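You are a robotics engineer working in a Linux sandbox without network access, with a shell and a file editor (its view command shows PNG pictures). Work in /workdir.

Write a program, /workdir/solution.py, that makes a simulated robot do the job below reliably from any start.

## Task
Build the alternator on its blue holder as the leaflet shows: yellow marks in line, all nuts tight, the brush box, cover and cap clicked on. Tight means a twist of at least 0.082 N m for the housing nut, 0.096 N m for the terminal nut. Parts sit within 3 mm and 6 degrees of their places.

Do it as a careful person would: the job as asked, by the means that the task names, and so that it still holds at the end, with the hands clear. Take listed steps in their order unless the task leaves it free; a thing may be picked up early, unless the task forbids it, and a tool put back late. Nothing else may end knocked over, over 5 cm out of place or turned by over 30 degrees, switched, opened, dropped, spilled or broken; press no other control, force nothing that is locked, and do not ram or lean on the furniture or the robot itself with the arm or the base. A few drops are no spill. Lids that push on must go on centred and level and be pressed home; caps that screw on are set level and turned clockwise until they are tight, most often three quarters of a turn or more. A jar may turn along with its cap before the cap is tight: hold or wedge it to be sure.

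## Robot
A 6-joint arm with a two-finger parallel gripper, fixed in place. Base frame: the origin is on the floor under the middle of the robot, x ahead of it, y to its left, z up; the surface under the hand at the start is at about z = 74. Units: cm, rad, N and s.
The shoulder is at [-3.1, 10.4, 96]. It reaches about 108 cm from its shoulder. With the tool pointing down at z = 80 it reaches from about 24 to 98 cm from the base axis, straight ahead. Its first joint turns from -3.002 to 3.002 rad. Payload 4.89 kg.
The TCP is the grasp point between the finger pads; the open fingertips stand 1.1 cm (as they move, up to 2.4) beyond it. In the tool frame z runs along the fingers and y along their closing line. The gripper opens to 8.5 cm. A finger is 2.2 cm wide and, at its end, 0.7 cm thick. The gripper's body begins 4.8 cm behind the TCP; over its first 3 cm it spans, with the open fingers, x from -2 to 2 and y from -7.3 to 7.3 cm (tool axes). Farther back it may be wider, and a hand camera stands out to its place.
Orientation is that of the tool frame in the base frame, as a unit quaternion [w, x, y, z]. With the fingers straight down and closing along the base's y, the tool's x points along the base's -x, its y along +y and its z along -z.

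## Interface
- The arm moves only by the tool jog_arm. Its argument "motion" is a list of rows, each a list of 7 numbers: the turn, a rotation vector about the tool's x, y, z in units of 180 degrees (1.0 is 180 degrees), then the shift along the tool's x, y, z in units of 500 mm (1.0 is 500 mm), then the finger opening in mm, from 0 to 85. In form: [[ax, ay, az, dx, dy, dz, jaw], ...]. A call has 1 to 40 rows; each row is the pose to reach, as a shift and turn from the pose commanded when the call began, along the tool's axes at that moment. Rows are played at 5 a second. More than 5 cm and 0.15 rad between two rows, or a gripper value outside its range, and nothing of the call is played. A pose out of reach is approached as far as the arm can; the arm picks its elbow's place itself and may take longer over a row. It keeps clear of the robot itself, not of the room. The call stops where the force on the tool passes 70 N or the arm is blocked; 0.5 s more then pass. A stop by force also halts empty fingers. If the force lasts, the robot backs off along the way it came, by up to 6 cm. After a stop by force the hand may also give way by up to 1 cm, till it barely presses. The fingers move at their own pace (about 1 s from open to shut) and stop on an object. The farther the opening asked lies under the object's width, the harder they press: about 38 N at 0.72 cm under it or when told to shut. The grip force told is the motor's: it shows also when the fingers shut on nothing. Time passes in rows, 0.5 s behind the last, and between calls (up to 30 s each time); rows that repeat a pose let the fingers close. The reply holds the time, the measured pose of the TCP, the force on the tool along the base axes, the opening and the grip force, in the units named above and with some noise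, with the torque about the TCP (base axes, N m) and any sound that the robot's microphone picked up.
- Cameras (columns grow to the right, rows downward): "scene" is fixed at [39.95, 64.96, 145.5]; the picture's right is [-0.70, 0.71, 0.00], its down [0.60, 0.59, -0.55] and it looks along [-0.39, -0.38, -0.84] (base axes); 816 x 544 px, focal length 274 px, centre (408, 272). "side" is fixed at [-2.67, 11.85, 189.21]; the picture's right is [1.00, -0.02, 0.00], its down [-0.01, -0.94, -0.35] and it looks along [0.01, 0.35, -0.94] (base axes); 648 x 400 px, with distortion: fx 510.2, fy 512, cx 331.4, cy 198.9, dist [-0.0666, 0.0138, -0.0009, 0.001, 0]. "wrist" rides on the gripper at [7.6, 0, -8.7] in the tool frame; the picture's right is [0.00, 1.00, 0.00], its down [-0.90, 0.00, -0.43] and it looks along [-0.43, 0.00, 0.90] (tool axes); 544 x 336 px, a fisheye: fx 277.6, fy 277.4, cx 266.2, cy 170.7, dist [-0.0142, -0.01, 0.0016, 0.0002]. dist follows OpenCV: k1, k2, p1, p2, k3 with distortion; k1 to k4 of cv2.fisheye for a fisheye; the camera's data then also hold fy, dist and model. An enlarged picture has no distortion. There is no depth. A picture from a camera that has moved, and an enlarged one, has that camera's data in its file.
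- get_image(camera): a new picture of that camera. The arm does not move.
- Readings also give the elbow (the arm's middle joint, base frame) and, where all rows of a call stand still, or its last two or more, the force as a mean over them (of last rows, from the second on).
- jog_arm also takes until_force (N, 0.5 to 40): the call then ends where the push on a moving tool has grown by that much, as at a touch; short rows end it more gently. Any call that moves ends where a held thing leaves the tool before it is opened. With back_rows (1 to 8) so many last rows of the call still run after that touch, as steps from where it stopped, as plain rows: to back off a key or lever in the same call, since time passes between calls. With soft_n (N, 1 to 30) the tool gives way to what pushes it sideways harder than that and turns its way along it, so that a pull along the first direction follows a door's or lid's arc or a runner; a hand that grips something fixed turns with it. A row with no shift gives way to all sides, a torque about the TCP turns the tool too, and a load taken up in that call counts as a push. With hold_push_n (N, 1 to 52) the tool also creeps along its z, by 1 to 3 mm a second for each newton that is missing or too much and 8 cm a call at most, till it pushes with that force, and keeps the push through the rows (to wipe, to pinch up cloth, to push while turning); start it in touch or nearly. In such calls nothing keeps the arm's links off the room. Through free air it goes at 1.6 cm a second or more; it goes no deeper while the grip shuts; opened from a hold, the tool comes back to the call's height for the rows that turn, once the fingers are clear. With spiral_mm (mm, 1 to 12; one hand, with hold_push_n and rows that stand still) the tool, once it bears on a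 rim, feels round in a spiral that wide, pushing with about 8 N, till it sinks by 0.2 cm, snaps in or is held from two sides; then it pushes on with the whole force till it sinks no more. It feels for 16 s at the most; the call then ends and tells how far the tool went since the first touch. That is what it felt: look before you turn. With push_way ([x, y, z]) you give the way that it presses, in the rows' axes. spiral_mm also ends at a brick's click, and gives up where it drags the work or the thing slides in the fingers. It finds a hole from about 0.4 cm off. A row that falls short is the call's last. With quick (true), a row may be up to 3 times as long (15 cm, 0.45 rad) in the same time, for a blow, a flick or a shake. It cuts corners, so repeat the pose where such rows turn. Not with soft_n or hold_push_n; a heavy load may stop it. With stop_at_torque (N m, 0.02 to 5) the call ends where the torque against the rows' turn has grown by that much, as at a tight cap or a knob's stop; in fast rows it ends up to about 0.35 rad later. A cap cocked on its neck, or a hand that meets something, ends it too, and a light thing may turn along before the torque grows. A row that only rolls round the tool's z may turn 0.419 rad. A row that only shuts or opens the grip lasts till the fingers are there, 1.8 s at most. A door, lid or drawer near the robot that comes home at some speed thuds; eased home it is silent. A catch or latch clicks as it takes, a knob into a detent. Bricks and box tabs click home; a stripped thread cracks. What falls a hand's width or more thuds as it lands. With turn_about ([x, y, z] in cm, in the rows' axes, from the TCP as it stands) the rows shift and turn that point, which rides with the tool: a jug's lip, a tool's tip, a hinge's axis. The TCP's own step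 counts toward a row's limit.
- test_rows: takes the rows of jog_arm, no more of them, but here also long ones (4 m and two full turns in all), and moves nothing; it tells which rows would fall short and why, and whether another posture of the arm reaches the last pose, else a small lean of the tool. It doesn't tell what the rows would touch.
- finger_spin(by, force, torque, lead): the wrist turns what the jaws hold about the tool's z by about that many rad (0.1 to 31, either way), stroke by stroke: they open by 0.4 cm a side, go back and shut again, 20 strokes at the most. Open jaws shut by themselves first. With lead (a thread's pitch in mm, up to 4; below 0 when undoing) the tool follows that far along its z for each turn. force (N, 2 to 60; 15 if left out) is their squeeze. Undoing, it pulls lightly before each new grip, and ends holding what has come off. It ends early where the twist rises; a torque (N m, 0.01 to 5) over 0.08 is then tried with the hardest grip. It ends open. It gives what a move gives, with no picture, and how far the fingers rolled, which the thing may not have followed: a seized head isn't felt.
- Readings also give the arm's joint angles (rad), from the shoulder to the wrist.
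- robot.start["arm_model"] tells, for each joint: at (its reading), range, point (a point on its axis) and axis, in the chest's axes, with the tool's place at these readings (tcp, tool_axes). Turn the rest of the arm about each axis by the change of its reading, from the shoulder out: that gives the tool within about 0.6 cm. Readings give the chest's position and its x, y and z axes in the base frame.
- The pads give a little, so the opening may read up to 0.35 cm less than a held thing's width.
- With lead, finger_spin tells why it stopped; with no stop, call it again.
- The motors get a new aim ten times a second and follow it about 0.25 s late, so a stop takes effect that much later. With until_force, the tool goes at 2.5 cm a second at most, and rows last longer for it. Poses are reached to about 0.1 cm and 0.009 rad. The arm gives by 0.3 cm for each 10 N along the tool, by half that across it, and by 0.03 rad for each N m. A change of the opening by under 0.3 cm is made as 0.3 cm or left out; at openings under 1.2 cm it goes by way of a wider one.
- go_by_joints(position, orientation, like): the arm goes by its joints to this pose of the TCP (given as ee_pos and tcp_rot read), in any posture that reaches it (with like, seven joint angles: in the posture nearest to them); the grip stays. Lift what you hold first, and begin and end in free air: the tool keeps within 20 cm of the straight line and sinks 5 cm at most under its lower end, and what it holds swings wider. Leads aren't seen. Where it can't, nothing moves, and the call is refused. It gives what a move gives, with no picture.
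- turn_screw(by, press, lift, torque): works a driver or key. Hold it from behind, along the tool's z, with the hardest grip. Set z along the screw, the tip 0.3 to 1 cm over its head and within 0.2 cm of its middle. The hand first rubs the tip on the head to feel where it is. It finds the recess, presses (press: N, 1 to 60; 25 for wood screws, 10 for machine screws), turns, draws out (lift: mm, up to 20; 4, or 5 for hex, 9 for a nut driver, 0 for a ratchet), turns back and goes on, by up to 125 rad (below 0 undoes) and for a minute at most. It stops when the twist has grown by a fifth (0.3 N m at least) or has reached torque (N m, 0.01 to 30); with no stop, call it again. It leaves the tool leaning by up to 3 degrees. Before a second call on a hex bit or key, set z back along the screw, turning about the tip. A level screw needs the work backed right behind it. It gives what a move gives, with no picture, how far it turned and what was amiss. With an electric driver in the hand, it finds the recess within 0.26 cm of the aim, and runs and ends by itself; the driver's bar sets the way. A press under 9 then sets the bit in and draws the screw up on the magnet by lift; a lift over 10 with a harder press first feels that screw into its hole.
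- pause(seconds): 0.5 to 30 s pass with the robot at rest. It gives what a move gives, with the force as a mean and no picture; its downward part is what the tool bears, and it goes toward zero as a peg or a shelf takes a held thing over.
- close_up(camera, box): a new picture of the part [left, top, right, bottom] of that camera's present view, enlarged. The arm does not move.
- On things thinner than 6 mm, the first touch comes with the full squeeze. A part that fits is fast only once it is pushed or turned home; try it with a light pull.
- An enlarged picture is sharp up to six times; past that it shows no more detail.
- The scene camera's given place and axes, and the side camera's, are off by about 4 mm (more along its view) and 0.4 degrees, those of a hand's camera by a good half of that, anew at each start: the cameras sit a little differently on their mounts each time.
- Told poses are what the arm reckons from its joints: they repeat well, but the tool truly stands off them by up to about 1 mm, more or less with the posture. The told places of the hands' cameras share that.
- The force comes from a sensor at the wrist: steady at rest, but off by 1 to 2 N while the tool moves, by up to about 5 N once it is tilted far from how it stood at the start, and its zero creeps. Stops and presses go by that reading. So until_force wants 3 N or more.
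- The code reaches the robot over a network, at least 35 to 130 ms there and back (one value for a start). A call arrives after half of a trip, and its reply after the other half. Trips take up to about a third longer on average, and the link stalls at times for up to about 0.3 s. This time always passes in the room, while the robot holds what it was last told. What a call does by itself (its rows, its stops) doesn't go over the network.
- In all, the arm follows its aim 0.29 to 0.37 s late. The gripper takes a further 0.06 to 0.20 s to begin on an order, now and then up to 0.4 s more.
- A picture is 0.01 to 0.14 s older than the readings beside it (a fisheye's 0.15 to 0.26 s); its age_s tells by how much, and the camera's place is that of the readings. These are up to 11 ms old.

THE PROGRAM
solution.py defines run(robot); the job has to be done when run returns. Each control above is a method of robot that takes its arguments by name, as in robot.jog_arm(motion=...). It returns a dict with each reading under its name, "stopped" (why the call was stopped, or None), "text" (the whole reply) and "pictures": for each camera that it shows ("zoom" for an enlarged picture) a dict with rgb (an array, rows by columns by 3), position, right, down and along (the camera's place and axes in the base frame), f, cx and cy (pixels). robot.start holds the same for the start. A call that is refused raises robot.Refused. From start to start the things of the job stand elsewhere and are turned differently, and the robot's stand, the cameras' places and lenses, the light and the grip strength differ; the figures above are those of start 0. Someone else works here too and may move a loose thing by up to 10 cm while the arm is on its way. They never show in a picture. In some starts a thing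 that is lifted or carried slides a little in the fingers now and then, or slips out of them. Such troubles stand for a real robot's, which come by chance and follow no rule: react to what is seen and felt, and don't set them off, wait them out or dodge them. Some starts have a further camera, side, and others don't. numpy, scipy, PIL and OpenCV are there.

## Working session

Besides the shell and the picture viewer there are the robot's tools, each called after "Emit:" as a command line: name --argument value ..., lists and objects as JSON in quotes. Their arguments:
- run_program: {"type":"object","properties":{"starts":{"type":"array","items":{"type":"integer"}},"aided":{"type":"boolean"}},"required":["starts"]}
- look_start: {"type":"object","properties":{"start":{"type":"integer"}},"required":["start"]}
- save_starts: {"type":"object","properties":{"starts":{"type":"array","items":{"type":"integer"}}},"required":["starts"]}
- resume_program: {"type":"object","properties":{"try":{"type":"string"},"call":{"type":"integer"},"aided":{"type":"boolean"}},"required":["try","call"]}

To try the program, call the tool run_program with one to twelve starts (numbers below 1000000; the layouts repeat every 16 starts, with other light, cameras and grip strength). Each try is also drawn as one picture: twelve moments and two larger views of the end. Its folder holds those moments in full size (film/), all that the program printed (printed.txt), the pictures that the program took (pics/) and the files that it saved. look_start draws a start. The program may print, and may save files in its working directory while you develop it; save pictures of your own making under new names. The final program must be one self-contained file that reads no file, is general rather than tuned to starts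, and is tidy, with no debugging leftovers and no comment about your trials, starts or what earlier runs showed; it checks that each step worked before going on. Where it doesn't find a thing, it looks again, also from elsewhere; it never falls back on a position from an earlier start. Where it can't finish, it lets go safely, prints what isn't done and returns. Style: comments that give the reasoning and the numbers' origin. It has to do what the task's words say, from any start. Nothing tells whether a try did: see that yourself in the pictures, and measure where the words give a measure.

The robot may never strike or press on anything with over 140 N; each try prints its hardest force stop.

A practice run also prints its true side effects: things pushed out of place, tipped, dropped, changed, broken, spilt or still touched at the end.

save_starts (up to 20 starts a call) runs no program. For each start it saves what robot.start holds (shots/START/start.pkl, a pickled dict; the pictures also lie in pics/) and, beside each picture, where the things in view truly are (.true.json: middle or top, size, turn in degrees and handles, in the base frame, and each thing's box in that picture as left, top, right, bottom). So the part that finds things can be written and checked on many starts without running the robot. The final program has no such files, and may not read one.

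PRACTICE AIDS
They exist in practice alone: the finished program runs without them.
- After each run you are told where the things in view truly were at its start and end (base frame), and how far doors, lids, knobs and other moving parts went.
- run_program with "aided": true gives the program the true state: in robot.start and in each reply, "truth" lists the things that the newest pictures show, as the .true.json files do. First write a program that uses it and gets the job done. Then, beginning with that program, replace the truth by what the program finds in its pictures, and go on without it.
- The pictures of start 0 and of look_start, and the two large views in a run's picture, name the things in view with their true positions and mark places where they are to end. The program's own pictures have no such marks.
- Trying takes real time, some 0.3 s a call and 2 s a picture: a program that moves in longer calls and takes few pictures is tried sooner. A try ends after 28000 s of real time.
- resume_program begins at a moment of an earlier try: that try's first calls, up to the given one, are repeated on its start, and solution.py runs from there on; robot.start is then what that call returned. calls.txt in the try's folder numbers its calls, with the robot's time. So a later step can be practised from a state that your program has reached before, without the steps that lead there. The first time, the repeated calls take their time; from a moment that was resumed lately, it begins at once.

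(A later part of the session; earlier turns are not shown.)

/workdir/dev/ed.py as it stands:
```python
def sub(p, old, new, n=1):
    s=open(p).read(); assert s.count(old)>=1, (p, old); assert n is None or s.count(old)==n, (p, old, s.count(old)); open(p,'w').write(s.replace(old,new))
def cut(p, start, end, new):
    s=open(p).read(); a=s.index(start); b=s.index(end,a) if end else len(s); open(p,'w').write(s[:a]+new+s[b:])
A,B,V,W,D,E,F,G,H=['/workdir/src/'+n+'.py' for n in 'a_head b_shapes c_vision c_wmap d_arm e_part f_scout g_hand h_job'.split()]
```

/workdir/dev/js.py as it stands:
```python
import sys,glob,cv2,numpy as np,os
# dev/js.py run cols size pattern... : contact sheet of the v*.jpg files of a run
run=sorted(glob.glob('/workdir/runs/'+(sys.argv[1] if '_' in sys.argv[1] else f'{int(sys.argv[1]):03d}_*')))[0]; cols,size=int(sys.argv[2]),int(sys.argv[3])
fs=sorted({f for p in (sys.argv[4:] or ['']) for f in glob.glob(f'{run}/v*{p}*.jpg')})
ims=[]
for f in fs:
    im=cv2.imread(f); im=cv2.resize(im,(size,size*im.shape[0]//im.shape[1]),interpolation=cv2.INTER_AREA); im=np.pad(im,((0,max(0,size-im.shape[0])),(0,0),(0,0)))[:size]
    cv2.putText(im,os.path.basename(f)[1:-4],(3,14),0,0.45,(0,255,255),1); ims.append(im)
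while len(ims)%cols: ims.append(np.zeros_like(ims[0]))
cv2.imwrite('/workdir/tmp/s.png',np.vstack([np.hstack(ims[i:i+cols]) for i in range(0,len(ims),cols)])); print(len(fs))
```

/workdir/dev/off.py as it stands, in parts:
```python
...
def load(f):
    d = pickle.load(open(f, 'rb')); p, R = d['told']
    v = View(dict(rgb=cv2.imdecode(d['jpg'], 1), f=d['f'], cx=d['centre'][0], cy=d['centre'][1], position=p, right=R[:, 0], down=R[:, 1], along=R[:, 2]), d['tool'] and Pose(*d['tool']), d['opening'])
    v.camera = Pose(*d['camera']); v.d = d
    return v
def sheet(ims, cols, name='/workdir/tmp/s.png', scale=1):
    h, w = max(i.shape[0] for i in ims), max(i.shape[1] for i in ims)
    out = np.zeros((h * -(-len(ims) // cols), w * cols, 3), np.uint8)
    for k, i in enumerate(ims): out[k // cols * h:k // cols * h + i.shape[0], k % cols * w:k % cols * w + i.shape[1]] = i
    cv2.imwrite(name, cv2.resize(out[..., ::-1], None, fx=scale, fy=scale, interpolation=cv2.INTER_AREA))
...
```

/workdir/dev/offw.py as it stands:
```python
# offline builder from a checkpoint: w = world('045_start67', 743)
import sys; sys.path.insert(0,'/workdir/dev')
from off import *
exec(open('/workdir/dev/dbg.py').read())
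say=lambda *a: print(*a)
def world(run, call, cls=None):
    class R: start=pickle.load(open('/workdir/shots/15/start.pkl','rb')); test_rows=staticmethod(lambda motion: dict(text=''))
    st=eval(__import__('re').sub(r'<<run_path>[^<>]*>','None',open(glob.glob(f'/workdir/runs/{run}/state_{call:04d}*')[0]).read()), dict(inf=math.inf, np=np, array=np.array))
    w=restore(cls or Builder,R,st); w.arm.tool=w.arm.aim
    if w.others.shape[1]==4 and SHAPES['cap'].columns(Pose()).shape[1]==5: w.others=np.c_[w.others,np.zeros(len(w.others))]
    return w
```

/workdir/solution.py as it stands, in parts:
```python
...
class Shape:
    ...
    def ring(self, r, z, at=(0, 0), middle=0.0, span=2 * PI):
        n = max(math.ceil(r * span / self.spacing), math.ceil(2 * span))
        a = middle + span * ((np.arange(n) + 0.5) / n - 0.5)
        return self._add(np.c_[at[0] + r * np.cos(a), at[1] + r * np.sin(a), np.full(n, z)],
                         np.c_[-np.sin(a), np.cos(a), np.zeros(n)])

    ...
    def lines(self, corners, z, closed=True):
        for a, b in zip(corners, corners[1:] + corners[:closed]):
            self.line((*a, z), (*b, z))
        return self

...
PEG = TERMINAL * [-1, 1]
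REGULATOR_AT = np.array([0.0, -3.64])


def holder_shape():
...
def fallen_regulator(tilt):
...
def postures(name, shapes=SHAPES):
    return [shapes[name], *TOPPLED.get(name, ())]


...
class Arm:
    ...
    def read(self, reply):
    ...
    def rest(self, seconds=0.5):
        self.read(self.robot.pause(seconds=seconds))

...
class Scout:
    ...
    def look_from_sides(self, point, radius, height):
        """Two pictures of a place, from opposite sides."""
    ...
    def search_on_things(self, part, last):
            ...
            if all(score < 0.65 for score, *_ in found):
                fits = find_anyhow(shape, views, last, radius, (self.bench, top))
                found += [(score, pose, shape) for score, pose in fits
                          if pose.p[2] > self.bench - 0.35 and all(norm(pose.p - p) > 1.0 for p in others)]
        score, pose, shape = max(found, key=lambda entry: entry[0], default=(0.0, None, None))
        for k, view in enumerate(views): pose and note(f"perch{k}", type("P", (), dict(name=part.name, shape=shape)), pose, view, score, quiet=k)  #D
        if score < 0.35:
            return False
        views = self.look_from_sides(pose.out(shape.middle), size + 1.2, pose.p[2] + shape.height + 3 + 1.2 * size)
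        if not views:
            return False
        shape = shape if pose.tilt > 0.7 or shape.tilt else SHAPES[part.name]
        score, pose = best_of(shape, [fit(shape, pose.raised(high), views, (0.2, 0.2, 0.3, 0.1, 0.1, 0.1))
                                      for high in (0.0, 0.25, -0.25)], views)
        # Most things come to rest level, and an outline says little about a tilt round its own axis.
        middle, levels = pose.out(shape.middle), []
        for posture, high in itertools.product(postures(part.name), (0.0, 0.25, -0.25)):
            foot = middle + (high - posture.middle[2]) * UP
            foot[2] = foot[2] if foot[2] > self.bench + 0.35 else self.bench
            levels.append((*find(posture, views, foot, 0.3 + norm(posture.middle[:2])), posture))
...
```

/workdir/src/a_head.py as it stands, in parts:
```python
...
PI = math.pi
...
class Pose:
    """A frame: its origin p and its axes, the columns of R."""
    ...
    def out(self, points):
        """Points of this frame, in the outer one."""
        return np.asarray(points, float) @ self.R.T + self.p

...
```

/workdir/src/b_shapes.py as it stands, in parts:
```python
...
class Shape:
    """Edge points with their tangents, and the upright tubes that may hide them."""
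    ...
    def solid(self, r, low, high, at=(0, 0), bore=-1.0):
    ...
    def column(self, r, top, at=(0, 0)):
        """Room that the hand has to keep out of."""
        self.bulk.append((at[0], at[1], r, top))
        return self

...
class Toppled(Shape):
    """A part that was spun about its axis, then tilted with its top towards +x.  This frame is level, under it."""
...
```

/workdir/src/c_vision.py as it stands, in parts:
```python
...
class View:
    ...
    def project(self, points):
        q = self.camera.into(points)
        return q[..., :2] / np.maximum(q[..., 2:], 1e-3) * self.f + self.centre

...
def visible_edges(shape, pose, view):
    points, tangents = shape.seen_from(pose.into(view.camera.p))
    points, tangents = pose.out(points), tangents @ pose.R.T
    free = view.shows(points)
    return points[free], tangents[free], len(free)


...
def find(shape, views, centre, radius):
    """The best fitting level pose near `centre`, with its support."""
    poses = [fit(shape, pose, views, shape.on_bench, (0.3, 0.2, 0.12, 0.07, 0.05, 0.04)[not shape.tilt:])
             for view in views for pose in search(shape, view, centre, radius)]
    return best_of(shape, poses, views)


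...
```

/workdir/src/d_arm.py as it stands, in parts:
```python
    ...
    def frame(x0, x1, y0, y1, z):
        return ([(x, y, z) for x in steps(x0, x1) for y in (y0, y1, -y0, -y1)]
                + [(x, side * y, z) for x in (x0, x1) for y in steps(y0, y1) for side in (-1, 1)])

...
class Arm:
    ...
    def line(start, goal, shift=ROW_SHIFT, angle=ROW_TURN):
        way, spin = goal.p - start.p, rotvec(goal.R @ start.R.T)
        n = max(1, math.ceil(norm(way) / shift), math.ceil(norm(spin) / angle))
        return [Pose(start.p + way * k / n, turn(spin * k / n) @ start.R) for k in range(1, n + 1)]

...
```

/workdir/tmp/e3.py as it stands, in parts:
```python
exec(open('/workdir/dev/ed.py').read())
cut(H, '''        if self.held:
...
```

```bash
cd /workdir; grep -h "FAILED" runs/047_*/log.txt | cut -c1-150; f() { grep -A$3 "$2" runs/047_start$1/log.txt | grep -v "levels" | cut -c1-150; echo; }; f 80 "DROP cover" 9; f 81 "make room regulator" 8; f 81 "DROP regulator" 22; f 82 "DROP rectifier" 12; f 85 "DROP sleeve" 12
```

```text
[629 1079s] FAILED cover the cover was not found
[743 1286s] FAILED regulator there is no place to set the regulator down
[1121 2250s] FAILED brush box the brush box would not go in
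[700 1248s] FAILED rectifier the rectifier was not found
[870 1578s] FAILED cover the cover was not found
[620 1058s] FAILED housing nut the housing nut would not go in
[525 1032s] FAILED sleeve the sleeve would not go in
[538 906s] DROP cover row 1 of 36 at [29.922 26.382  6.038]
[541 909s] TRUE [([25.8, 30.5, 2.3], 0)]
[550 924s] perch0 cover [28.379 87.209 74.027] 2.928 tilt 0.003 sup 0.93 
[556 963s] search cover 0.0 None
[562 972s] search cover 0.0 None
[586 998s] search cover 0.0 None
[617 1021s] search cover 0.0 None
[623 1039s] perch0 cover [ 2.271 56.828 83.708] -0.018 tilt 0.061 sup 0.46 
[629 1079s] perchclose0 cover [ 2.684 56.735 83.324] -2.394 tilt 0.000 sup 0.34 

[53 112s] make room regulator
[60 123s] search regulator 0.0 (array([52.947, 57.257, 74.118]), 2.4844176272920935)
[63 130s] look regulator [53.045 57.166 74.088] 2.481 tilt 0.000 sup 0.96 
[66 134s] look2_0.0 regulator [53.058 57.169 74.049] 2.481 tilt 0.000 sup 0.63 
[71 146s] gripped regulator 1.4 [-0.63  1.   -0.48] [ 0.01  -0.031 -0.014] lean 0.8
[72 146s] grip regulator [53.126 57.202 74.043] -0.658 tilt 0.002 sup 0.96 d=[-0.028  0.068 -0.019] r=[ 0.    -0.    -0.003]
[77 154s] hand regulator [33.719 55.314 77.068] -0.36 tilt 0.002 sup 0.95 d=[0. 0. 0.] r=[0. 0. 0.]
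[79 158s] set down regulator [33.686 55.285 74.067] 0.95
[86 167s] look drive end housing [26.087 38.233 74.085] -1.047 tilt 0.000 sup 0.91 

[571 1031s] DROP regulator row 0 of 11 at [-17.115  -3.413   3.344]
[574 1033s] TRUE [([-18.2, 0.1, 0.9], 180)]
[580 1045s] search regulator 1.571 (array([36.229, 59.226, 74.107]), 1.4114411331608585)
[583 1054s] look regulator [36.217 58.051 74.069] -1.729 tilt 0.000 sup 0.51 
[586 1057s] look2_3.1 regulator [36.229 58.32  74.062] 1.412 tilt 0.000 sup 0.78 
[591 1063s] look regulator [36.253 58.329 74.105] 1.413 tilt 0.000 sup 0.95 
[595 1066s] look2_3.1 regulator [36.262 58.333 74.028] 1.412 tilt 0.000 sup 0.73 
[600 1076s] gripped regulator 3.28 [-0.3   1.62  0.61] [-0.03   0.018  0.035] lean 0.4
[601 1076s] grip regulator [36.297 58.37  74.046] -1.716 tilt 0.006 sup 0.98 d=[0.046 0.029 0.   ] r=[ 0.    -0.002 -0.015]
[606 1081s] hand regulator [31.57  53.058 77.074] -1.687 tilt 0.027 sup 0.99 d=[0. 0. 0.] r=[0. 0. 0.]
[608 1085s] set down regulator [31.576 53.152 74.067] -0.054
[614 1094s] look regulator [31.538 53.156 74.089] 1.461 tilt 0.000 sup 0.94 
[617 1098s] look2_3.1 regulator [31.541 53.158 74.079] 1.46 tilt 0.000 sup 0.78 
[622 1105s] look regulator [31.533 53.086 74.088] 1.463 tilt 0.000 sup 0.97 
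[626 1108s] look2_3.1 regulator [31.535 53.105 74.062] 1.463 tilt 0.000 sup 0.61 
[631 1117s] gripped regulator 3.28 [-0.04  3.54  0.77] [0.002 0.024 0.013] lean 0.8
[632 1117s] grip regulator [31.589 53.129 74.088] -1.678 tilt 0.001 sup 1.00 d=[0.04  0.05  0.003] r=[ 0.     0.001 -0.001]
[635 1123s] hand regulator [31.511 52.29  74.788] -1.677 tilt 0.030 sup 1.00 d=[0. 0. 0.] r=[0. 0. 0.]
[637 1126s] set down regulator [31.51  52.134 74.067] 0.44
[643 1136s] look regulator [31.61  51.965 74.066] -1.67 tilt 0.000 sup 0.89 
[646 1140s] look2_1.6 regulator [31.616 53.04  74.122] 1.472 tilt 0.000 sup 0.90 
[651 1148s] look regulator [31.545 52.132 74.066] -1.669 tilt 0.000 sup 0.87 
[655 1151s] look2_1.6 regulator [31.522 53.745 74.074] -1.669 tilt 0.000 sup 0.53 

[606 1062s] DROP rectifier row 43 of 43 at [ 0.075  0.068 21.215]
[609 1065s] TRUE [([0.4, 1.3, 15.5], 53)]
[618 1082s] perch0 rectifier [ 61.687 -13.576  86.082] -1.461 tilt 0.541 sup 0.42 
[624 1123s] perchclose0 rectifier [ 62.438 -12.84   85.562] -1.904 tilt 0.000 sup 0.24 
[628 1128s] search rectifier 0.0 None
[636 1138s] search rectifier 0.0 None
[662 1163s] search rectifier 0.0 None
[688 1191s] search rectifier 0.0 None
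[694 1208s] perch0 rectifier [ 60.912 -13.212  87.712] -1.224 tilt 0.605 sup 0.41 
[700 1248s] perchclose0 rectifier [ 60.881 -13.201  88.211] -1.222 tilt 0.646 sup 0.26 
[700 1248s] FAILED rectifier the rectifier was not found

[329 571s] DROP sleeve row 4 of 10 at [-6.762  8.125 16.137]
[332 573s] TRUE [([-4.8, 4.6, 1.2], 0)]
[341 588s] perch0 sleeve [45.465 62.58  74.922] -0.003 tilt 0.044 sup 0.86 
[347 627s] perchclose0 sleeve [45.496 62.603 74.851] 0.0 tilt 0.000 sup 0.66 
[356 644s] perch0 sleeve [45.536 62.558 74.912] -0.0 tilt 0.073 sup 0.67 
[362 657s] perchclose0 sleeve [45.497 62.609 74.967] 0.0 tilt 0.000 sup 0.65 
[371 674s] perch0 sleeve [47.708 60.571 74.627] 0.88 tilt 0.023 sup 0.58 
[377 709s] perchclose0 sleeve [48.019 60.282 75.488] -2.299 tilt 0.000 sup 0.53 
[380 714s] search sleeve 0.0 None
[387 722s] search sleeve 1.571 (array([51.698, 57.391, 74.118]), 0.04481765251891884)
```

```bash
cd /workdir && cat src/c_wmap.py | sed -n 1,228p | grep -v "^$" | cut -c1-135 | sed -n '60,200p'; grep -A60 "DROP regulator" runs/047_start81/log.txt | grep -v levels | sed -n '24,44p' | cut -c1-150
```

```text
    away = np.linalg.norm((points - shoulder)[..., :2], axis=2)
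    score = np.zeros(away.shape)
    for name in set(pictures) - {"wrist"}:
        view = View(pictures[name])
        red, green, blue = np.log(view.sample(view.rgb, points).astype(np.float32) + 8).transpose(2, 0, 1)
        shown = view.shows(points).astype(np.float32)
        patch = cv2.GaussianBlur(shown * (blue - red > 0.35) * (blue - green > 0.08), (0, 0), 4)
        wood = cv2.GaussianBlur(shown * (red - blue > 0.15) * (red > green), (0, 0), 12)
        score += patch * (0.05 + wood) * (away > 35) * (away < 90)
    while score.max() > 0.04:
        best = points[np.unravel_index(score.argmax(), score.shape)]
        yield best - 1.5 * UP
        score[np.linalg.norm(points - best, axis=2) < 14] = 0
class Chart:
    """Views from several places, laid over one another in the holder's frame."""
    CELL = 0.2
    def __init__(self, views, frame, spots, wood):
        self.views, self.frame = views, frame
        self.colours = [colour_maps(view, wood) for view in views]
        self.bare = [cv2.erode(cv2.medianBlur(np.ascontiguousarray(colours[..., WOOD]), 5), np.ones((7, 7)))
                     for colours in self.colours]
        spots = frame.into(spots)
        self.low, self.high = np.round(spots.min(0)) - 12, np.round(spots.max(0)) + 12
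        self.planes = {}
        self.tops = self.carve()
        # The leaflet, with its pictures of parts, and the wall are all that is both tall and wide.
        tall = cv2.morphologyEx((self.tops > 25).astype(np.uint8), cv2.MORPH_OPEN, np.ones((3, 3)))
        _, labels, stats, _ = cv2.connectedComponentsWithStats(tall)
        self.walls = (tall > 0) & (stats[labels, cv2.CC_STAT_AREA] > 150)
        self.from_walls = cv2.resize(cv2.distanceTransform((~self.walls).astype(np.uint8), cv2.DIST_L2, 5),
                                     self.grid(0.0, self.CELL).shape[1::-1])
    def grid(self, z, cell):
        x, y = np.meshgrid(*(np.arange(a + cell / 2, b, cell) for a, b in zip(self.low[:2], self.high[:2])))
        return self.frame.out(np.dstack([x, y, np.full(x.shape, z)]))
    def plane(self, z):
        """The mean colours at a height, and where any of the views shows bare bench through it."""
        if z not in self.planes:
            points = self.grid(z, self.CELL)
            total, weights, empty = np.zeros((*points.shape[:2], 8), np.float32), 0.01, 0
            for view, colours, bare in zip(self.views, self.colours, self.bare):
                way = view.camera.p - points
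                weight = np.float32(view.shows(points) * way[..., 2] ** 2 / (way ** 2).sum(2))
                total += weight[..., None] * np.dstack([view.sample(colours[..., k:k + 4], points) for k in (0, 4)])
                weights += weight
                empty = np.maximum(empty, view.sample(bare, points) * (weight > 0))
            self.planes[z] = np.uint8(total / weights[..., None]), empty
        return [image / np.float32(255) for image in self.planes[z]]
    def inside(self, circles, cell):
        """The cells of the grid that lie in any of the circles (x, y, radius)."""
        mask = np.zeros(self.grid(0.0, cell).shape[:2], np.uint8)
        for x, y, radius in circles:
            middle = (self.frame.into([x, y, self.frame.p[2]]) - self.low)[:2] / cell - 0.5
            cv2.circle(mask, [int(v) for v in 16 * middle], int(16 * radius / cell), 1, -1, shift=4)
        return mask
    def ring_mean(self, image, inner, outer):
        steps = np.arange(-round(outer / self.CELL), round(outer / self.CELL) + 1) * self.CELL
        r = np.hypot(*np.meshgrid(steps, steps))
        ring = ((r >= inner) & (r <= outer)).astype(np.float32)
        return cv2.filter2D(image.astype(np.float32), -1, ring / ring.sum(), borderType=cv2.BORDER_CONSTANT)
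    def likely_places(self, looks, taken):
        """The places whose colours suit a part's looks best, outside the taken circles (x, y, radius)."""
        z, clear, rings = looks
        colours, empty = self.plane(z)
        points = self.grid(0.0, self.CELL)
        known = self.inside(taken, self.CELL)
        # A part stands by itself, and no view sees the bench through its face.
        around = self.ring_mean(np.maximum(np.maximum(empty, known), 0.5 * (self.from_walls < 1.5)), clear, clear + 0.8)
        score = (self.from_walls > 0.6 * clear) * (1 - known) * ramp(around, *((0.2, 0.5) if clear > 4 else (0.6, 0.9)))
        score *= ramp(self.ring_mean(1 - empty, *rings[0][1:3]), 0.2, 0.7 * rings[0][3] + 0.2)
        for colour, inner, outer, share in rings:
            mean = self.ring_mean(colours[..., colour] * (1 - known * (z < 5)), inner, outer)
            score *= ramp(mean, 0, share) * (0.95 + 0.05 * mean)
        while score.max() > 0.1:
            best = np.unravel_index(score.argmax(), score.shape)
            yield float(score[best]), points[best]
            score[np.linalg.norm(points - points[best], axis=2) < max(2.0, rings[0][2])] = 0
    def pick(self, name, shapes, taken):
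        """The best of a part's shapes and its pose, by colours and outline together; or no pose."""
        best, choice = 0.15, (shapes[0], None)
        for shape in shapes:
            looks = (TOPPLED_LOOKS if shape.tilt else LOOKS)[name]
            # The grey floor along the bench's edge yields many false places for the grey parts.
            for colours, place in itertools.islice(self.likely_places(looks, taken), 40):
                if colours > best:
                    outline, pose = self.check(shape, place)
                    LOG.append((name, shape.tilt, colours, outline, place.copy()))  #D
                    # From afar a part looks much the same upside down, but it seldom lies so.
                    merit = colours * outline * (0.75 if shape.tilt == PI else 1.0)
                    if outline > 0.45 and merit > best:
                        best, choice = merit, (shape, pose)
        return choice
    def check(self, shape, place):
        """Fits an outline near a place, in the best views of it."""
        points = place + shape.points
        views = [view for view in self.views if view.shows(points).mean() > 0.85]
        views = sorted(views, key=lambda view: norm((view.camera.p - place)[:2]))[:3]
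        if not views:
            return 0.0, None
        reach = 0.6 + 0.2 * np.abs(shape.points[:, :2]).max()
        poses = [fit(shape, pose, views[:1], shape.on_bench) for pose in search(shape, views[0], place, reach, 2)]
        # The views disagree by a few mm until the camera is calibrated, so each fits on its own.
        scores = [np.mean([support(shape, fit(shape, pose, [view], shape.on_bench, (0.3, 0.15, 0.08)), view)
                           for view in views]) for pose in poses]
        return max(scores), poses[int(np.argmax(scores))]
    def carve(self):
        """How high things stand on each square cm: all room is free through which bare wood shows."""
        layers = [self.grid(z, 1.0) for z in np.arange(0.5, 28.0)]
        free, shown = np.zeros(np.shape(layers)[:3], bool), False
        for view, bare in zip(self.views, self.bare):
            for k, layer in enumerate(layers):
                free[k] |= view.shows(layer) & (view.sample(bare, layer) > 0.8 * 255)
            shown |= view.shows(layers[0], 12)
        shown = cv2.erode(shown.astype(np.uint8), np.ones((5, 5)))
        tops = (np.cumprod(~free, axis=0).sum(0) * shown).astype(np.uint8)
        # Brown pictures on the leaflet pass for wood and cut slits into it; those are filled.
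        return np.where(tops > 0, cv2.morphologyEx(tops, cv2.MORPH_CLOSE, np.ones((5, 5))), 0)
    def block(self):
        """The columns of the wooden block for the rotor, if it shows.  Carving makes it thrice as tall as it is."""
        feet, bulk = self.grid(0.0, 1.0), cv2.blur(((self.tops > 3) & ~self.walls).astype(np.float32), (9, 9))
        for _ in range(8):
            place = feet[np.unravel_index(bulk.argmax(), bulk.shape)]
            score, pose = self.check(SHAPES["block"], place)
            if score > 0.8:
                say("block", self.frame.into(pose.p), score)  #D
                return SHAPES["block"].columns(pose)
            bulk[np.linalg.norm(feet - place, axis=2) < 5] = 0
        return np.zeros((0, 4))
    def obstacles(self, known):
        """Columns for all that stands outside the known circles.  Mere fringes of those are dropped."""
        block = self.block()
        rest = (self.tops > 0) * (1 - self.inside(np.vstack([known, block[:, :3] + [0, 0, 1.2]]), 1.0))
        rest = (rest > 0) & (cv2.dilate(cv2.erode(rest, np.ones((2, 2))), np.ones((3, 3))) > 0)
        feet, tops = self.grid(0.0, 1.0), self.tops.astype(float)
        # No wood shows above the leaflet, so its slope is added here: it leans back by 30 degrees.
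        y = self.frame.into(feet)[..., 1]
        behind = self.walls & (y > 0)
        if behind.any():
            fronts = np.where(behind, y, np.inf).min(0)[behind.any(0)]
            slope = 1.0 + 1.73 * np.maximum(y - np.percentile(fronts, 20), 0)
            near = (cv2.dilate(behind.astype(np.uint8), np.ones((1, 13))) > 0) & (slope > 1)
            tops = np.where(behind, slope, np.where(near, np.minimum(tops, slope), tops))
[667 1177s] look regulator [30.984 53.    74.065] 1.557 tilt 0.000 sup 1.00 
[670 1180s] look2_1.6 regulator [31.074 52.999 74.054] 1.557 tilt 0.000 sup 0.89 
[675 1188s] look regulator [31.017 53.169 74.064] 1.557 tilt 0.000 sup 0.87 
[679 1191s] look2_1.6 regulator [30.982 53.201 74.044] 1.556 tilt 0.000 sup 0.51 
[684 1200s] gripped regulator 3.28 [0.47 1.98 0.59] [ 0.008 -0.017 -0.008] lean 0.8
[685 1200s] grip regulator [30.977 53.063 74.081] 1.555 tilt 0.001 sup 1.00 d=[0.122 0.002 0.074] r=[-0.     0.     0.001]
[688 1206s] hand regulator [30.82  51.844 75.439] 3.135 tilt 0.127 sup 0.72 d=[-0.052  0.127 -0.19 ] r=[-0.001 -0.006 -0.007]
[690 1208s] set down regulator [31.004 52.061 74.067] 1.493
[695 1213s] hand regulator [27.482 48.813 76.926] -3.123 tilt 0.141 sup 0.62 d=[-0.018 -0.14   0.015] r=[ 0.    -0.     0.004]
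[697 1217s] set down regulator [27.356 48.887 74.067] 1.461
[702 1224s] hand regulator [27.513 48.851 77.043] -2.32 tilt 0.139 sup 0.67 d=[0. 0. 0.] r=[0. 0. 0.]
[704 1227s] set down regulator [27.356 48.887 74.067] 1.438
[709 1236s] hand regulator [27.711 49.459 75.848] 2.37 tilt 0.140 sup 0.57 d=[0.297 0.002 1.333] r=[-0.    -0.003 -0.002]
[711 1242s] set down regulator [27.356 48.887 74.067] 0.29
[718 1252s] look regulator [27.547 48.87  74.052] 0.788 tilt 0.000 sup 0.17 
[722 1255s] look2_1.6 regulator [27.829 49.295 73.947] 0.803 tilt 0.000 sup 0.95 
[727 1263s] look regulator [27.942 49.378 74.064] 0.804 tilt 0.000 sup 0.87 
[731 1266s] look2_1.6 regulator [27.913 49.406 74.066] 0.804 tilt 0.000 sup 0.56 
[736 1276s] gripped regulator 3.28 [-0.18  0.7  -0.6 ] [0.015 0.015 0.049] lean 0.8
[737 1276s] grip regulator [27.859 49.36  74.092] 0.802 tilt 0.002 sup 1.00 d=[0.067 0.007 0.033] r=[-0.     0.001  0.002]
[740 1282s] hand regulator [27.188 48.446 75.422] 2.378 tilt 0.115 sup 0.52 d=[ 0.101 -0.163 -0.182] r=[ 0.01   0.13  -0.015]
```

```bash
cd /workdir && python3 dev/js.py 047_start81 6 290 0066 0643 0646 0651 0655 0667 0670 0675 0679 0685 0688 0709
```

```text
12
```

View /workdir/tmp/s.png

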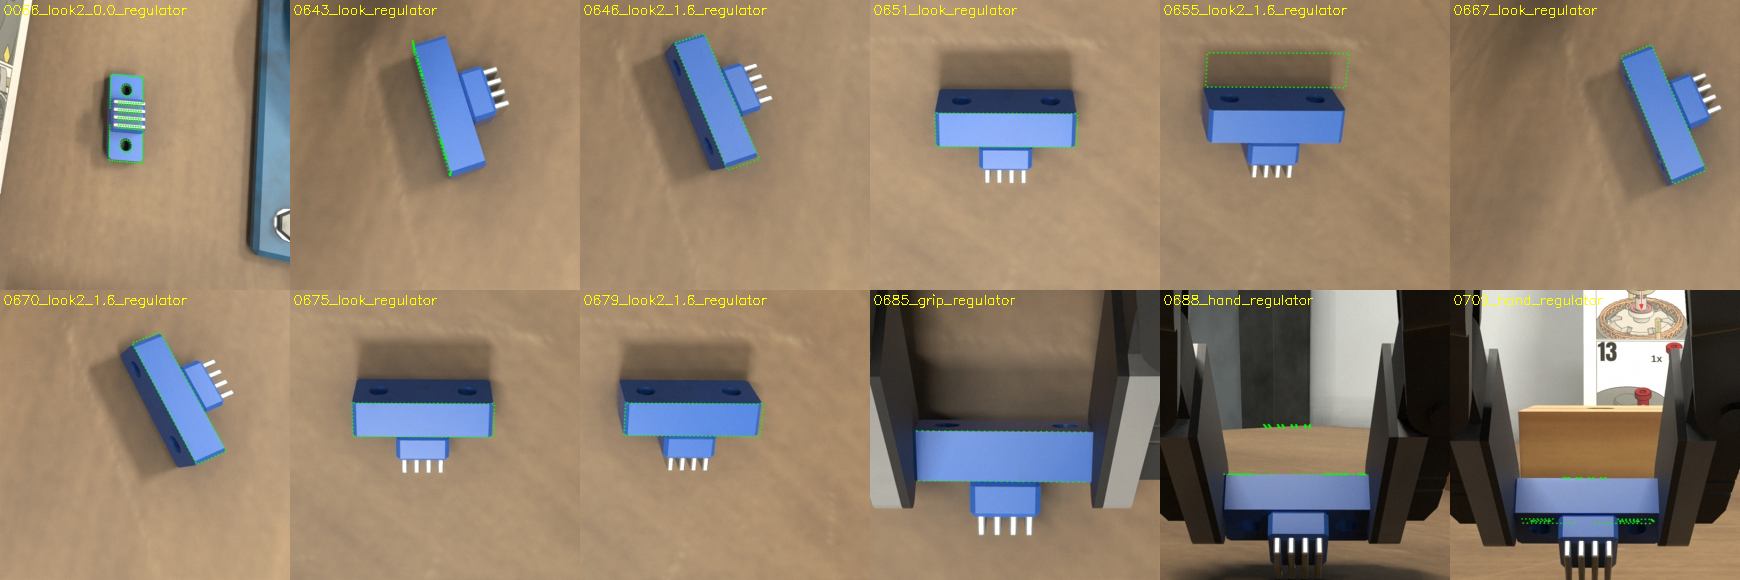

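```bash
cd /workdir && sed -n 1,105p src/b_shapes.py | grep -v "^$" | cut -c1-140; grep -n "def regulator_shape" -A12 src/b_shapes.py; grep -n "def fallen_regulator" -A30 src/b_shapes.py
```

```text
# ------------------------------------------------------------------------------------------
# Outlines: the edges of each part that show in a picture
# ------------------------------------------------------------------------------------------
class Shape:
    """Edge points with their tangents, and the upright tubes that may hide them."""
    tilt, rest = 0.0, Pose()                    # it stands upright, so this is the part's own frame
    on_bench = (1.0, 1.0, 0.08, 0, 0, 0.2)      # how far a first guess may be off: it is level, its height known
    def __init__(self, spacing, period=2 * PI):
        self.spacing = spacing
        self.period = period            # the turn after which it looks the same; 0 if round
        self.points, self.tangents = np.zeros((0, 3)), np.zeros((0, 3))
        self.walls, self.solids, self.bulk = [], [], []
    def _add(self, points, tangents):
        self.points = np.vstack([self.points, points])
        self.tangents = np.vstack([self.tangents, tangents])
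        return self
    def ring(self, r, z, at=(0, 0), middle=0.0, span=2 * PI):
        n = max(math.ceil(r * span / self.spacing), math.ceil(2 * span))
        a = middle + span * ((np.arange(n) + 0.5) / n - 0.5)
        return self._add(np.c_[at[0] + r * np.cos(a), at[1] + r * np.sin(a), np.full(n, z)],
                         np.c_[-np.sin(a), np.cos(a), np.zeros(n)])
    def line(self, a, b):
        way = np.subtract(b, a)
        n = math.ceil(norm(way) / self.spacing)
        return self._add(a + np.outer((np.arange(n) + 0.5) / n, way), np.tile(way / norm(way), (n, 1)))
    def lines(self, corners, z, closed=True):
        for a, b in zip(corners, corners[1:] + corners[:closed]):
            self.line((*a, z), (*b, z))
        return self
    def frame(self, corners):
        for a, b in zip(corners, corners[1:] + corners[:1]):
            self.line(a, b)
        return self
    def wall(self, r, low, high, at=(0, 0)):
        """An upright cylinder, of which the two flanks show."""
        heights = np.linspace(low, high, max(3, math.ceil((high - low) / self.spacing / 1.5)))
        self.walls.append((np.array(at, float), r, heights))
        return self
    def solid(self, r, low, high, at=(0, 0), bore=-1.0):
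        self.solids.append((np.array(at, float), r, bore, low, high))
        if bore < 3.0:
            return self.column(r, high, at)
        # The fingers fit into so wide a bore: only its wall and its floor are in their way.
        for a in every(0.6 * (r - bore) / r):
            self.column(0.55 * (r - bore), high, (r + bore) / 2 * heading(a))
        return self.column(r, low, at)
    def column(self, r, top, at=(0, 0)):
        """Room that the hand has to keep out of."""
        self.bulk.append((at[0], at[1], r, top))
        return self
    def middle(self):
        return (self.points.min(0) + self.points.max(0)) / 2
    def size(self):
        return float(np.linalg.norm(self.points - self.middle, axis=1).max())
    @property
    def height(self):
        return max(top for *_, top in self.bulk)
    def columns(self, pose):
        bulk = np.array(self.bulk)
        tops = pose.out(bulk[:, [0, 1, 3]])
        return np.c_[tops[:, :2], bulk[:, 2], tops[:, 2]]
    def underside(self):
        return np.array([[x, y, 0] + r * heading(k * PI / 4) for x, y, r, _ in self.bulk for k in range(8)])
    def seen_from(self, eye):
        """The edge points that the part itself leaves free to an eye in its own frame."""
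        points, tangents = [self.points], [self.tangents]
        for at, r, z in self.walls:
            way = eye[:2] - at
            for side in (-1, 1):
                a = math.atan2(way[1], way[0]) + side * math.acos(min(1.0, r / norm(way)))
                points.append(np.c_[np.tile(at + r * heading(a)[:2], (len(z), 1)), z])
                tangents.append(np.tile(UP, (len(z), 1)))
        points, tangents = np.vstack(points), np.vstack(tangents)
        way = (eye - points) / np.linalg.norm(eye - points, axis=1, keepdims=True)
        slope, free = way[:, :2], np.ones(len(points), bool)
        for at, r, bore, low, high in self.solids:
            # The sight line is within the tube's height from `first` to `last` cm along it.
            ends = (np.array([[low], [high]]) - points[:, 2]) / (way[:, 2] + 1e-9)
            first, last = np.maximum(ends.min(0), 0.06), ends.max(0)
            foot = points[:, :2] - at
            nearest = np.clip(-(foot * slope).sum(1) / ((slope ** 2).sum(1) + 1e-9),
                              first, np.maximum(first, last))
            off = [np.linalg.norm(foot + slope * t[:, None], axis=1) for t in (nearest, first, last)]
            free &= ~((last > first) & (off[0] < r - 0.01) & (np.maximum(off[1], off[2]) > bore + 0.01))
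        return points[free], tangents[free]
200:def regulator_shape():
201-    s = Shape(0.1, PI)
202-    s.lines([(1.7, 0.695), (-1.7, 0.695), (-1.7, -0.695), (1.7, -0.695)], 0.895).solid(0.78, 0, 1.7)
203-    for x in (-1.1, 1.1):
204-        s.ring(0.238, 0.895, (x, 0)).column(0.9, 0.9, (x, 0))
205-    for k in range(4):
206-        for side in (-0.05, 0.05):
207-            x = (k - 1.5) * 0.298 + side
208-            s.lines([(x, -0.5), (x, 0.5)], 1.94, closed=False)
209-    return s
210-
211-
212-def fallen_regulator(tilt):
212:def fallen_regulator(tilt):
213-    s = Shape(0.1, PI).solid(0.695, 0, 1.94)
214-    for x in (-1.0, 1.0):
215-        s.solid(0.69, 0.01, 0.89, (x, 0))
216-    if tilt == PI:
217-        s.lines([(1.7, 0.695), (-1.7, 0.695), (-1.7, -0.695), (1.7, -0.695)], 0.0)
218-        s.ring(0.238, 0.0, (1.1, 0)).ring(0.238, 0.0, (-1.1, 0))
219-    else:
220-        s.frame([(1.7, 0.695, 0), (-1.7, 0.695, 0), (-1.7, 0.695, 0.895), (1.7, 0.695, 0.895)])
221-    return Toppled(s, tilt, PI / 2)
222-
223-
224-def brush_box_shape():
225-    s = Shape(0.1)
226-    s.ring(1.14, 1.9).ring(1.14, 0.0).wall(1.14, 0.2, 1.6).solid(1.14, 0, 1.9).solid(0.85, 0, 1.6, (0, -1.7))
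227-    s.lines([(0.8, -1.1), (0.8, -2.557), (-0.8, -2.557), (-0.8, -1.1)], 1.63, closed=False)
228-    for x in (-1, 1):
229-        s.lines([(x * 0.265, -1.17), (x * 0.531, -1.17), (x * 0.531, -2.35), (x * 0.265, -2.35)], 1.765)
230-    return s
231-
232-
233-def fallen_brush_box(tilt, side=1):
234-    s = Shape(0.1).ring(1.14, 0.0).solid(1.14, 0, 1.9).solid(0.8, 0, 1.6, (0, -1.7))
235-    if tilt == PI:
236-        s.lines([(0.8, -0.9), (0.8, -2.557), (-0.8, -2.557), (-0.8, -0.9)], 0.0, closed=False)
237-        return Toppled(s, tilt)
238-    x = -0.8 * side
239-    s.ring(1.14, 1.9).wall(1.14, 0.2, 1.7).frame([(x, -0.85, 0), (x, -2.557, 0), (x, -2.557, 1.63), (x, -0.85, 1.63)])
240-    return Toppled(s, tilt, PI / 2 - side * (PI / 2 - 0.135))
241-
242-
```

```bash
cd /workdir && cat > tmp/o5.py <<'EOF'
import sys; sys.path.insert(0,'/workdir/dev')
from offw import *
def make(bw, top, y):
    s = Shape(0.1, PI).solid(0.695, 0, 1.5).column(0.5, 1.94)
    for x in (-1.0, 1.0): s.solid(0.69, 0.01, 0.89, (x, 0))
    s.frame([(1.7, 0.695, 0), (-1.7, 0.695, 0), (-1.7, 0.695, 0.895), (1.7, 0.695, 0.895)])
    s.line((bw, y, 1.0), (bw, y, top)).line((-bw, y, 1.0), (-bw, y, top)).line((-bw, y, top), (bw, y, top))
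    for k in range(4):
        for side in (-0.05, 0.05):
            x = (k - 1.5) * 0.298 + side
            s.line((x, 0.5, top + 0.08), (x, 0.5, 1.9))
    return Toppled(s, PI / 2, PI / 2)
R='/workdir/runs/047_start81/'
sets=[[load(glob.glob(R+f'v{c:04d}_look*regulator.pk')[0]) for c in cs] for cs in ((643,646),(651,655),(667,670),(675,679),(718,722),(727,731))]
for bw,top,y in [(0.62,1.53,0.6),(0.62,1.53,0.5),(0.58,1.53,0.6),(0.66,1.53,0.6),(0.62,1.48,0.6),(0.62,1.58,0.6),(0.62,1.53,0.68)]:
    sh=make(bw,top,y); out=[]
    for vs in sets:
        p=Pose(*vs[1].d['pose']); s,q=find(sh,vs,np.r_[p.p[:2],74.07],1.5); out.append((round(s,2),round(q.yaw,2)))
    print(bw,top,y,out)
sh=make(0.62,1.53,0.6); ims=[]
for vs in sets[:4]:
    p=Pose(*vs[1].d['pose']); s,q=find(sh,vs,np.r_[p.p[:2],74.07],1.5)
    for v in vs:
        im=v.rgb.copy(); pts,_,_=visible_edges(sh,q,v)
        for u in v.project(pts): cv2.circle(im,(int(u[0]*8),int(u[1]*8)),10,(0,255,0),-1,cv2.LINE_AA,3)
        ims.append(im)
sheet(ims,4,scale=0.7)
EOF
python3 tmp/o5.py 2>&1 | cut -c1-200
```

```text
0.62 1.53 0.6 [(0.76, -1.67), (0.65, -1.67), (0.76, -1.59), (0.6, -1.58), (0.8, -2.34), (0.64, -2.33)]
0.62 1.53 0.5 [(0.77, -1.67), (0.62, -1.67), (0.79, -1.58), (0.73, -1.58), (0.82, -2.34), (0.63, -2.33)]
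0.58 1.53 0.6 [(0.77, -1.67), (0.66, -1.67), (0.78, -1.59), (0.61, -1.58), (0.82, -2.33), (0.62, -2.33)]
0.66 1.53 0.6 [(0.75, -1.67), (0.68, -1.67), (0.82, -1.59), (0.63, -1.58), (0.84, -2.34), (0.65, -2.33)]
0.62 1.48 0.6 [(0.74, -1.67), (0.63, -1.67), (0.69, -1.58), (0.62, -1.59), (0.75, -2.34), (0.63, -2.33)]
0.62 1.58 0.6 [(0.79, -1.67), (0.61, -1.66), (0.81, -1.59), (0.63, -1.58), (0.82, -2.34), (0.63, -2.33)]
0.62 1.53 0.68 [(0.79, -1.67), (0.58, -1.64), (0.79, -1.59), (0.64, -1.58), (0.81, -2.34), (0.62, -2.33)]
```

View /workdir/tmp/s.png

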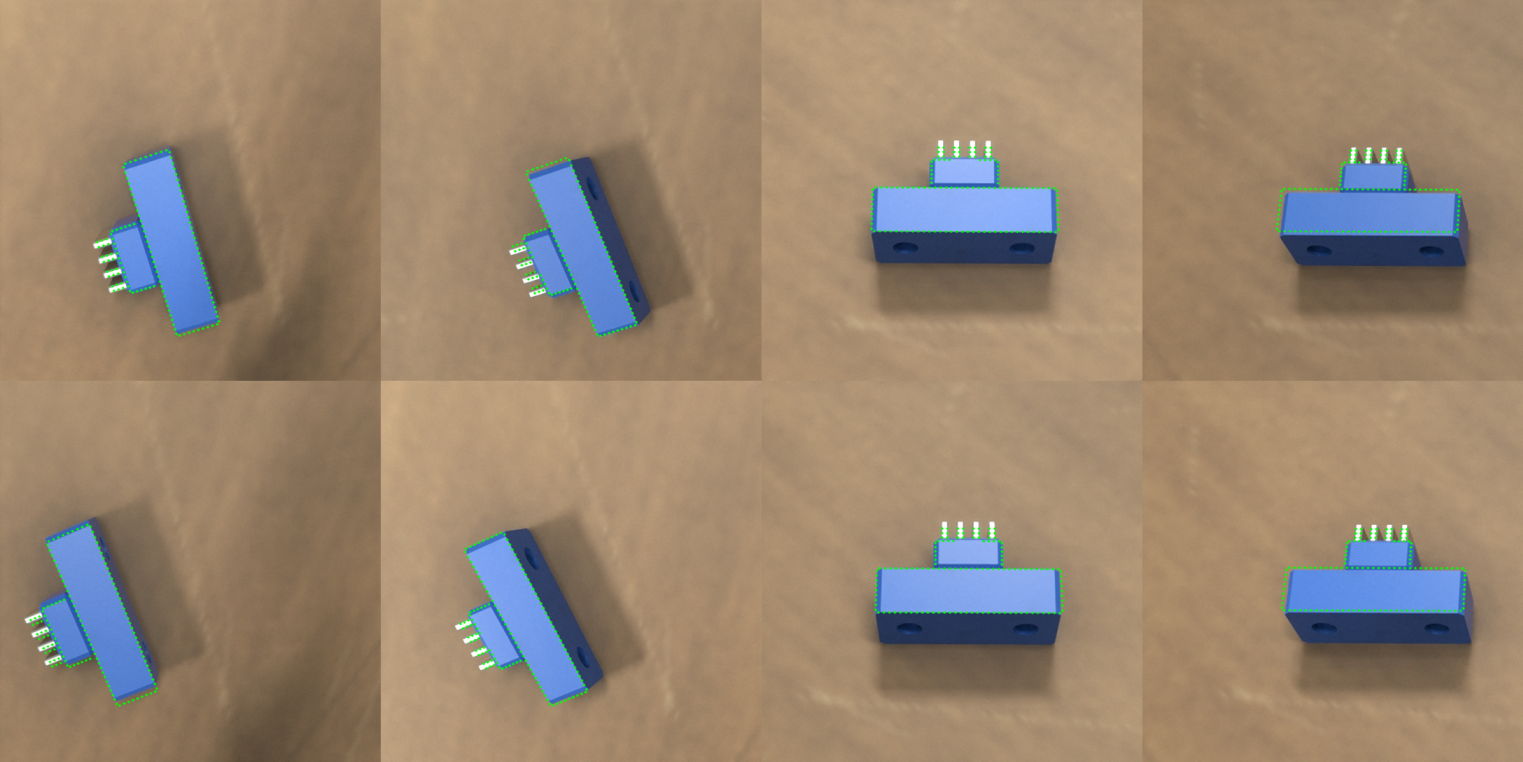

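```bash
cd /workdir && cat > tmp/e4.py <<'EOF'
exec(open('/workdir/dev/ed.py').read())
cut(B, 'def fallen_regulator(tilt):', 'def brush_box_shape', '''def fallen_regulator(tilt):
    s = Shape(0.1, PI).solid(0.695, 0, 1.94 if tilt == PI else 1.5).column(0.5, 1.94)
    for x in (-1.0, 1.0):
        s.solid(0.69, 0.01, 0.89, (x, 0))
    if tilt == PI:
        s.lines([(1.7, 0.695), (-1.7, 0.695), (-1.7, -0.695), (1.7, -0.695)], 0.0)
        s.ring(0.238, 0.0, (1.1, 0)).ring(0.238, 0.0, (-1.1, 0))
    else:
        s.frame([(1.7, 0.695, 0), (-1.7, 0.695, 0), (-1.7, 0.695, 0.895), (1.7, 0.695, 0.895)])
        # Only the block and its fins tell which way the top points.
        s.line((0.65, 0.55, 1.55), (-0.65, 0.55, 1.55))
        for x in (-0.65, 0.65):
            s.line((x, 0.55, 1.0), (x, 0.55, 1.55))
        for x in FIN_EDGES:
            s.line((x, 0.5, 1.63), (x, 0.5, 1.9))
    return Toppled(s, tilt, PI / 2)


''')
sub(B, '''    for k in range(4):
        for side in (-0.05, 0.05):
            x = (k - 1.5) * 0.298 + side
            s.lines([(x, -0.5), (x, 0.5)], 1.94, closed=False)
''', '''    for x in FIN_EDGES:
        s.lines([(x, -0.5), (x, 0.5)], 1.94, closed=False)
''')
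sub(B, '''REGULATOR_AT = np.array([0.0, -3.64])
''', '''REGULATOR_AT = np.array([0.0, -3.64])
FIN_EDGES = [(k - 1.5) * 0.298 + side for k in range(4) for side in (-0.05, 0.05)]      # on the regulator
''')
sub(F, '''        views = self.look_from_sides(pose.out(shape.middle), size + 1.2, pose.p[2] + shape.height + 3 + 1.2 * size)
        if not views:
            return False
''', '''        close = pose.p[2] + shape.height + 3 + 1.2 * size
        views = self.look_from_sides(pose.out(shape.middle), size + 1.2, close) or views
''')
EOF
python3 tmp/e4.py; cat > tmp/o6.py <<'EOF'
import sys; sys.path.insert(0,'/workdir/dev')
from offw import *
R='/workdir/runs/047_start81/'
for cs in ((66,63),(583,586),(591,595),(622,626),(643,646),(651,655),(667,670),(675,679),(718,722),(727,731)):
    vs=[load(glob.glob(R+f'v{c:04d}_look*regulator.pk')[0]) for c in cs]; p=Pose(*vs[1].d['pose'])
    print(cs, [(round(sh.tilt,1),)+tuple(round(x,2) for x in (lambda s,q:(s,q.yaw))(*find(sh,vs,np.r_[p.p[:2],74.07],1.5))) for sh in postures('regulator')])
print([ (s.height, s.size, s.rest.p) for s in postures('regulator')])
EOF
python3 tmp/o6.py 2>&1 | cut -c1-250; python3 dev/final.py; cp -r src old/src_1740; cp solution.py old/final_1740.py
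```

```text
(66, 63) [(0.0, 0.63, 2.48), (1.6, 0.31, -2.22), (3.1, 0.45, 0.91)]
(583, 586) [(0.0, 0.25, 2.98), (1.6, 0.2, 1.41), (3.1, 0.78, 1.41)]
(591, 595) [(0.0, 0.26, 2.98), (1.6, 0.29, 1.42), (3.1, 0.73, 1.41)]
(622, 626) [(0.0, 0.21, 3.03), (1.6, 0.29, -1.68), (3.1, 0.61, 1.46)]
(643, 646) [(0.0, 0.19, 1.51), (1.6, 0.79, -1.67), (3.1, 0.35, 1.47)]
(651, 655) [(0.0, 0.21, 1.56), (1.6, 0.69, -1.67), (3.1, 0.36, 1.47)]
(667, 670) [(0.0, 0.26, 1.56), (1.6, 0.76, -1.59), (3.1, 0.41, 1.56)]
(675, 679) [(0.0, 0.19, 1.57), (1.6, 0.67, -1.58), (3.1, 0.35, 1.57)]
(718, 722) [(0.0, 0.22, 0.81), (1.6, 0.83, -2.34), (3.1, 0.23, 0.8)]
(727, 731) [(0.0, 0.18, 0.78), (1.6, 0.68, -2.33), (3.1, 0.27, 0.8)]
[(1.7, 1.8919545691788517, array([0., 0., 0.])), (np.float64(1.3900000000000001), 1.9157244262055264, array([-0.97 ,  0.   ,  0.695])), (np.float64(1.94), 1.8183745053857125, array([-0.  ,  0.  ,  1.94]))]
2365 lines
used once: ['__matmul__']
undefined: set()
```

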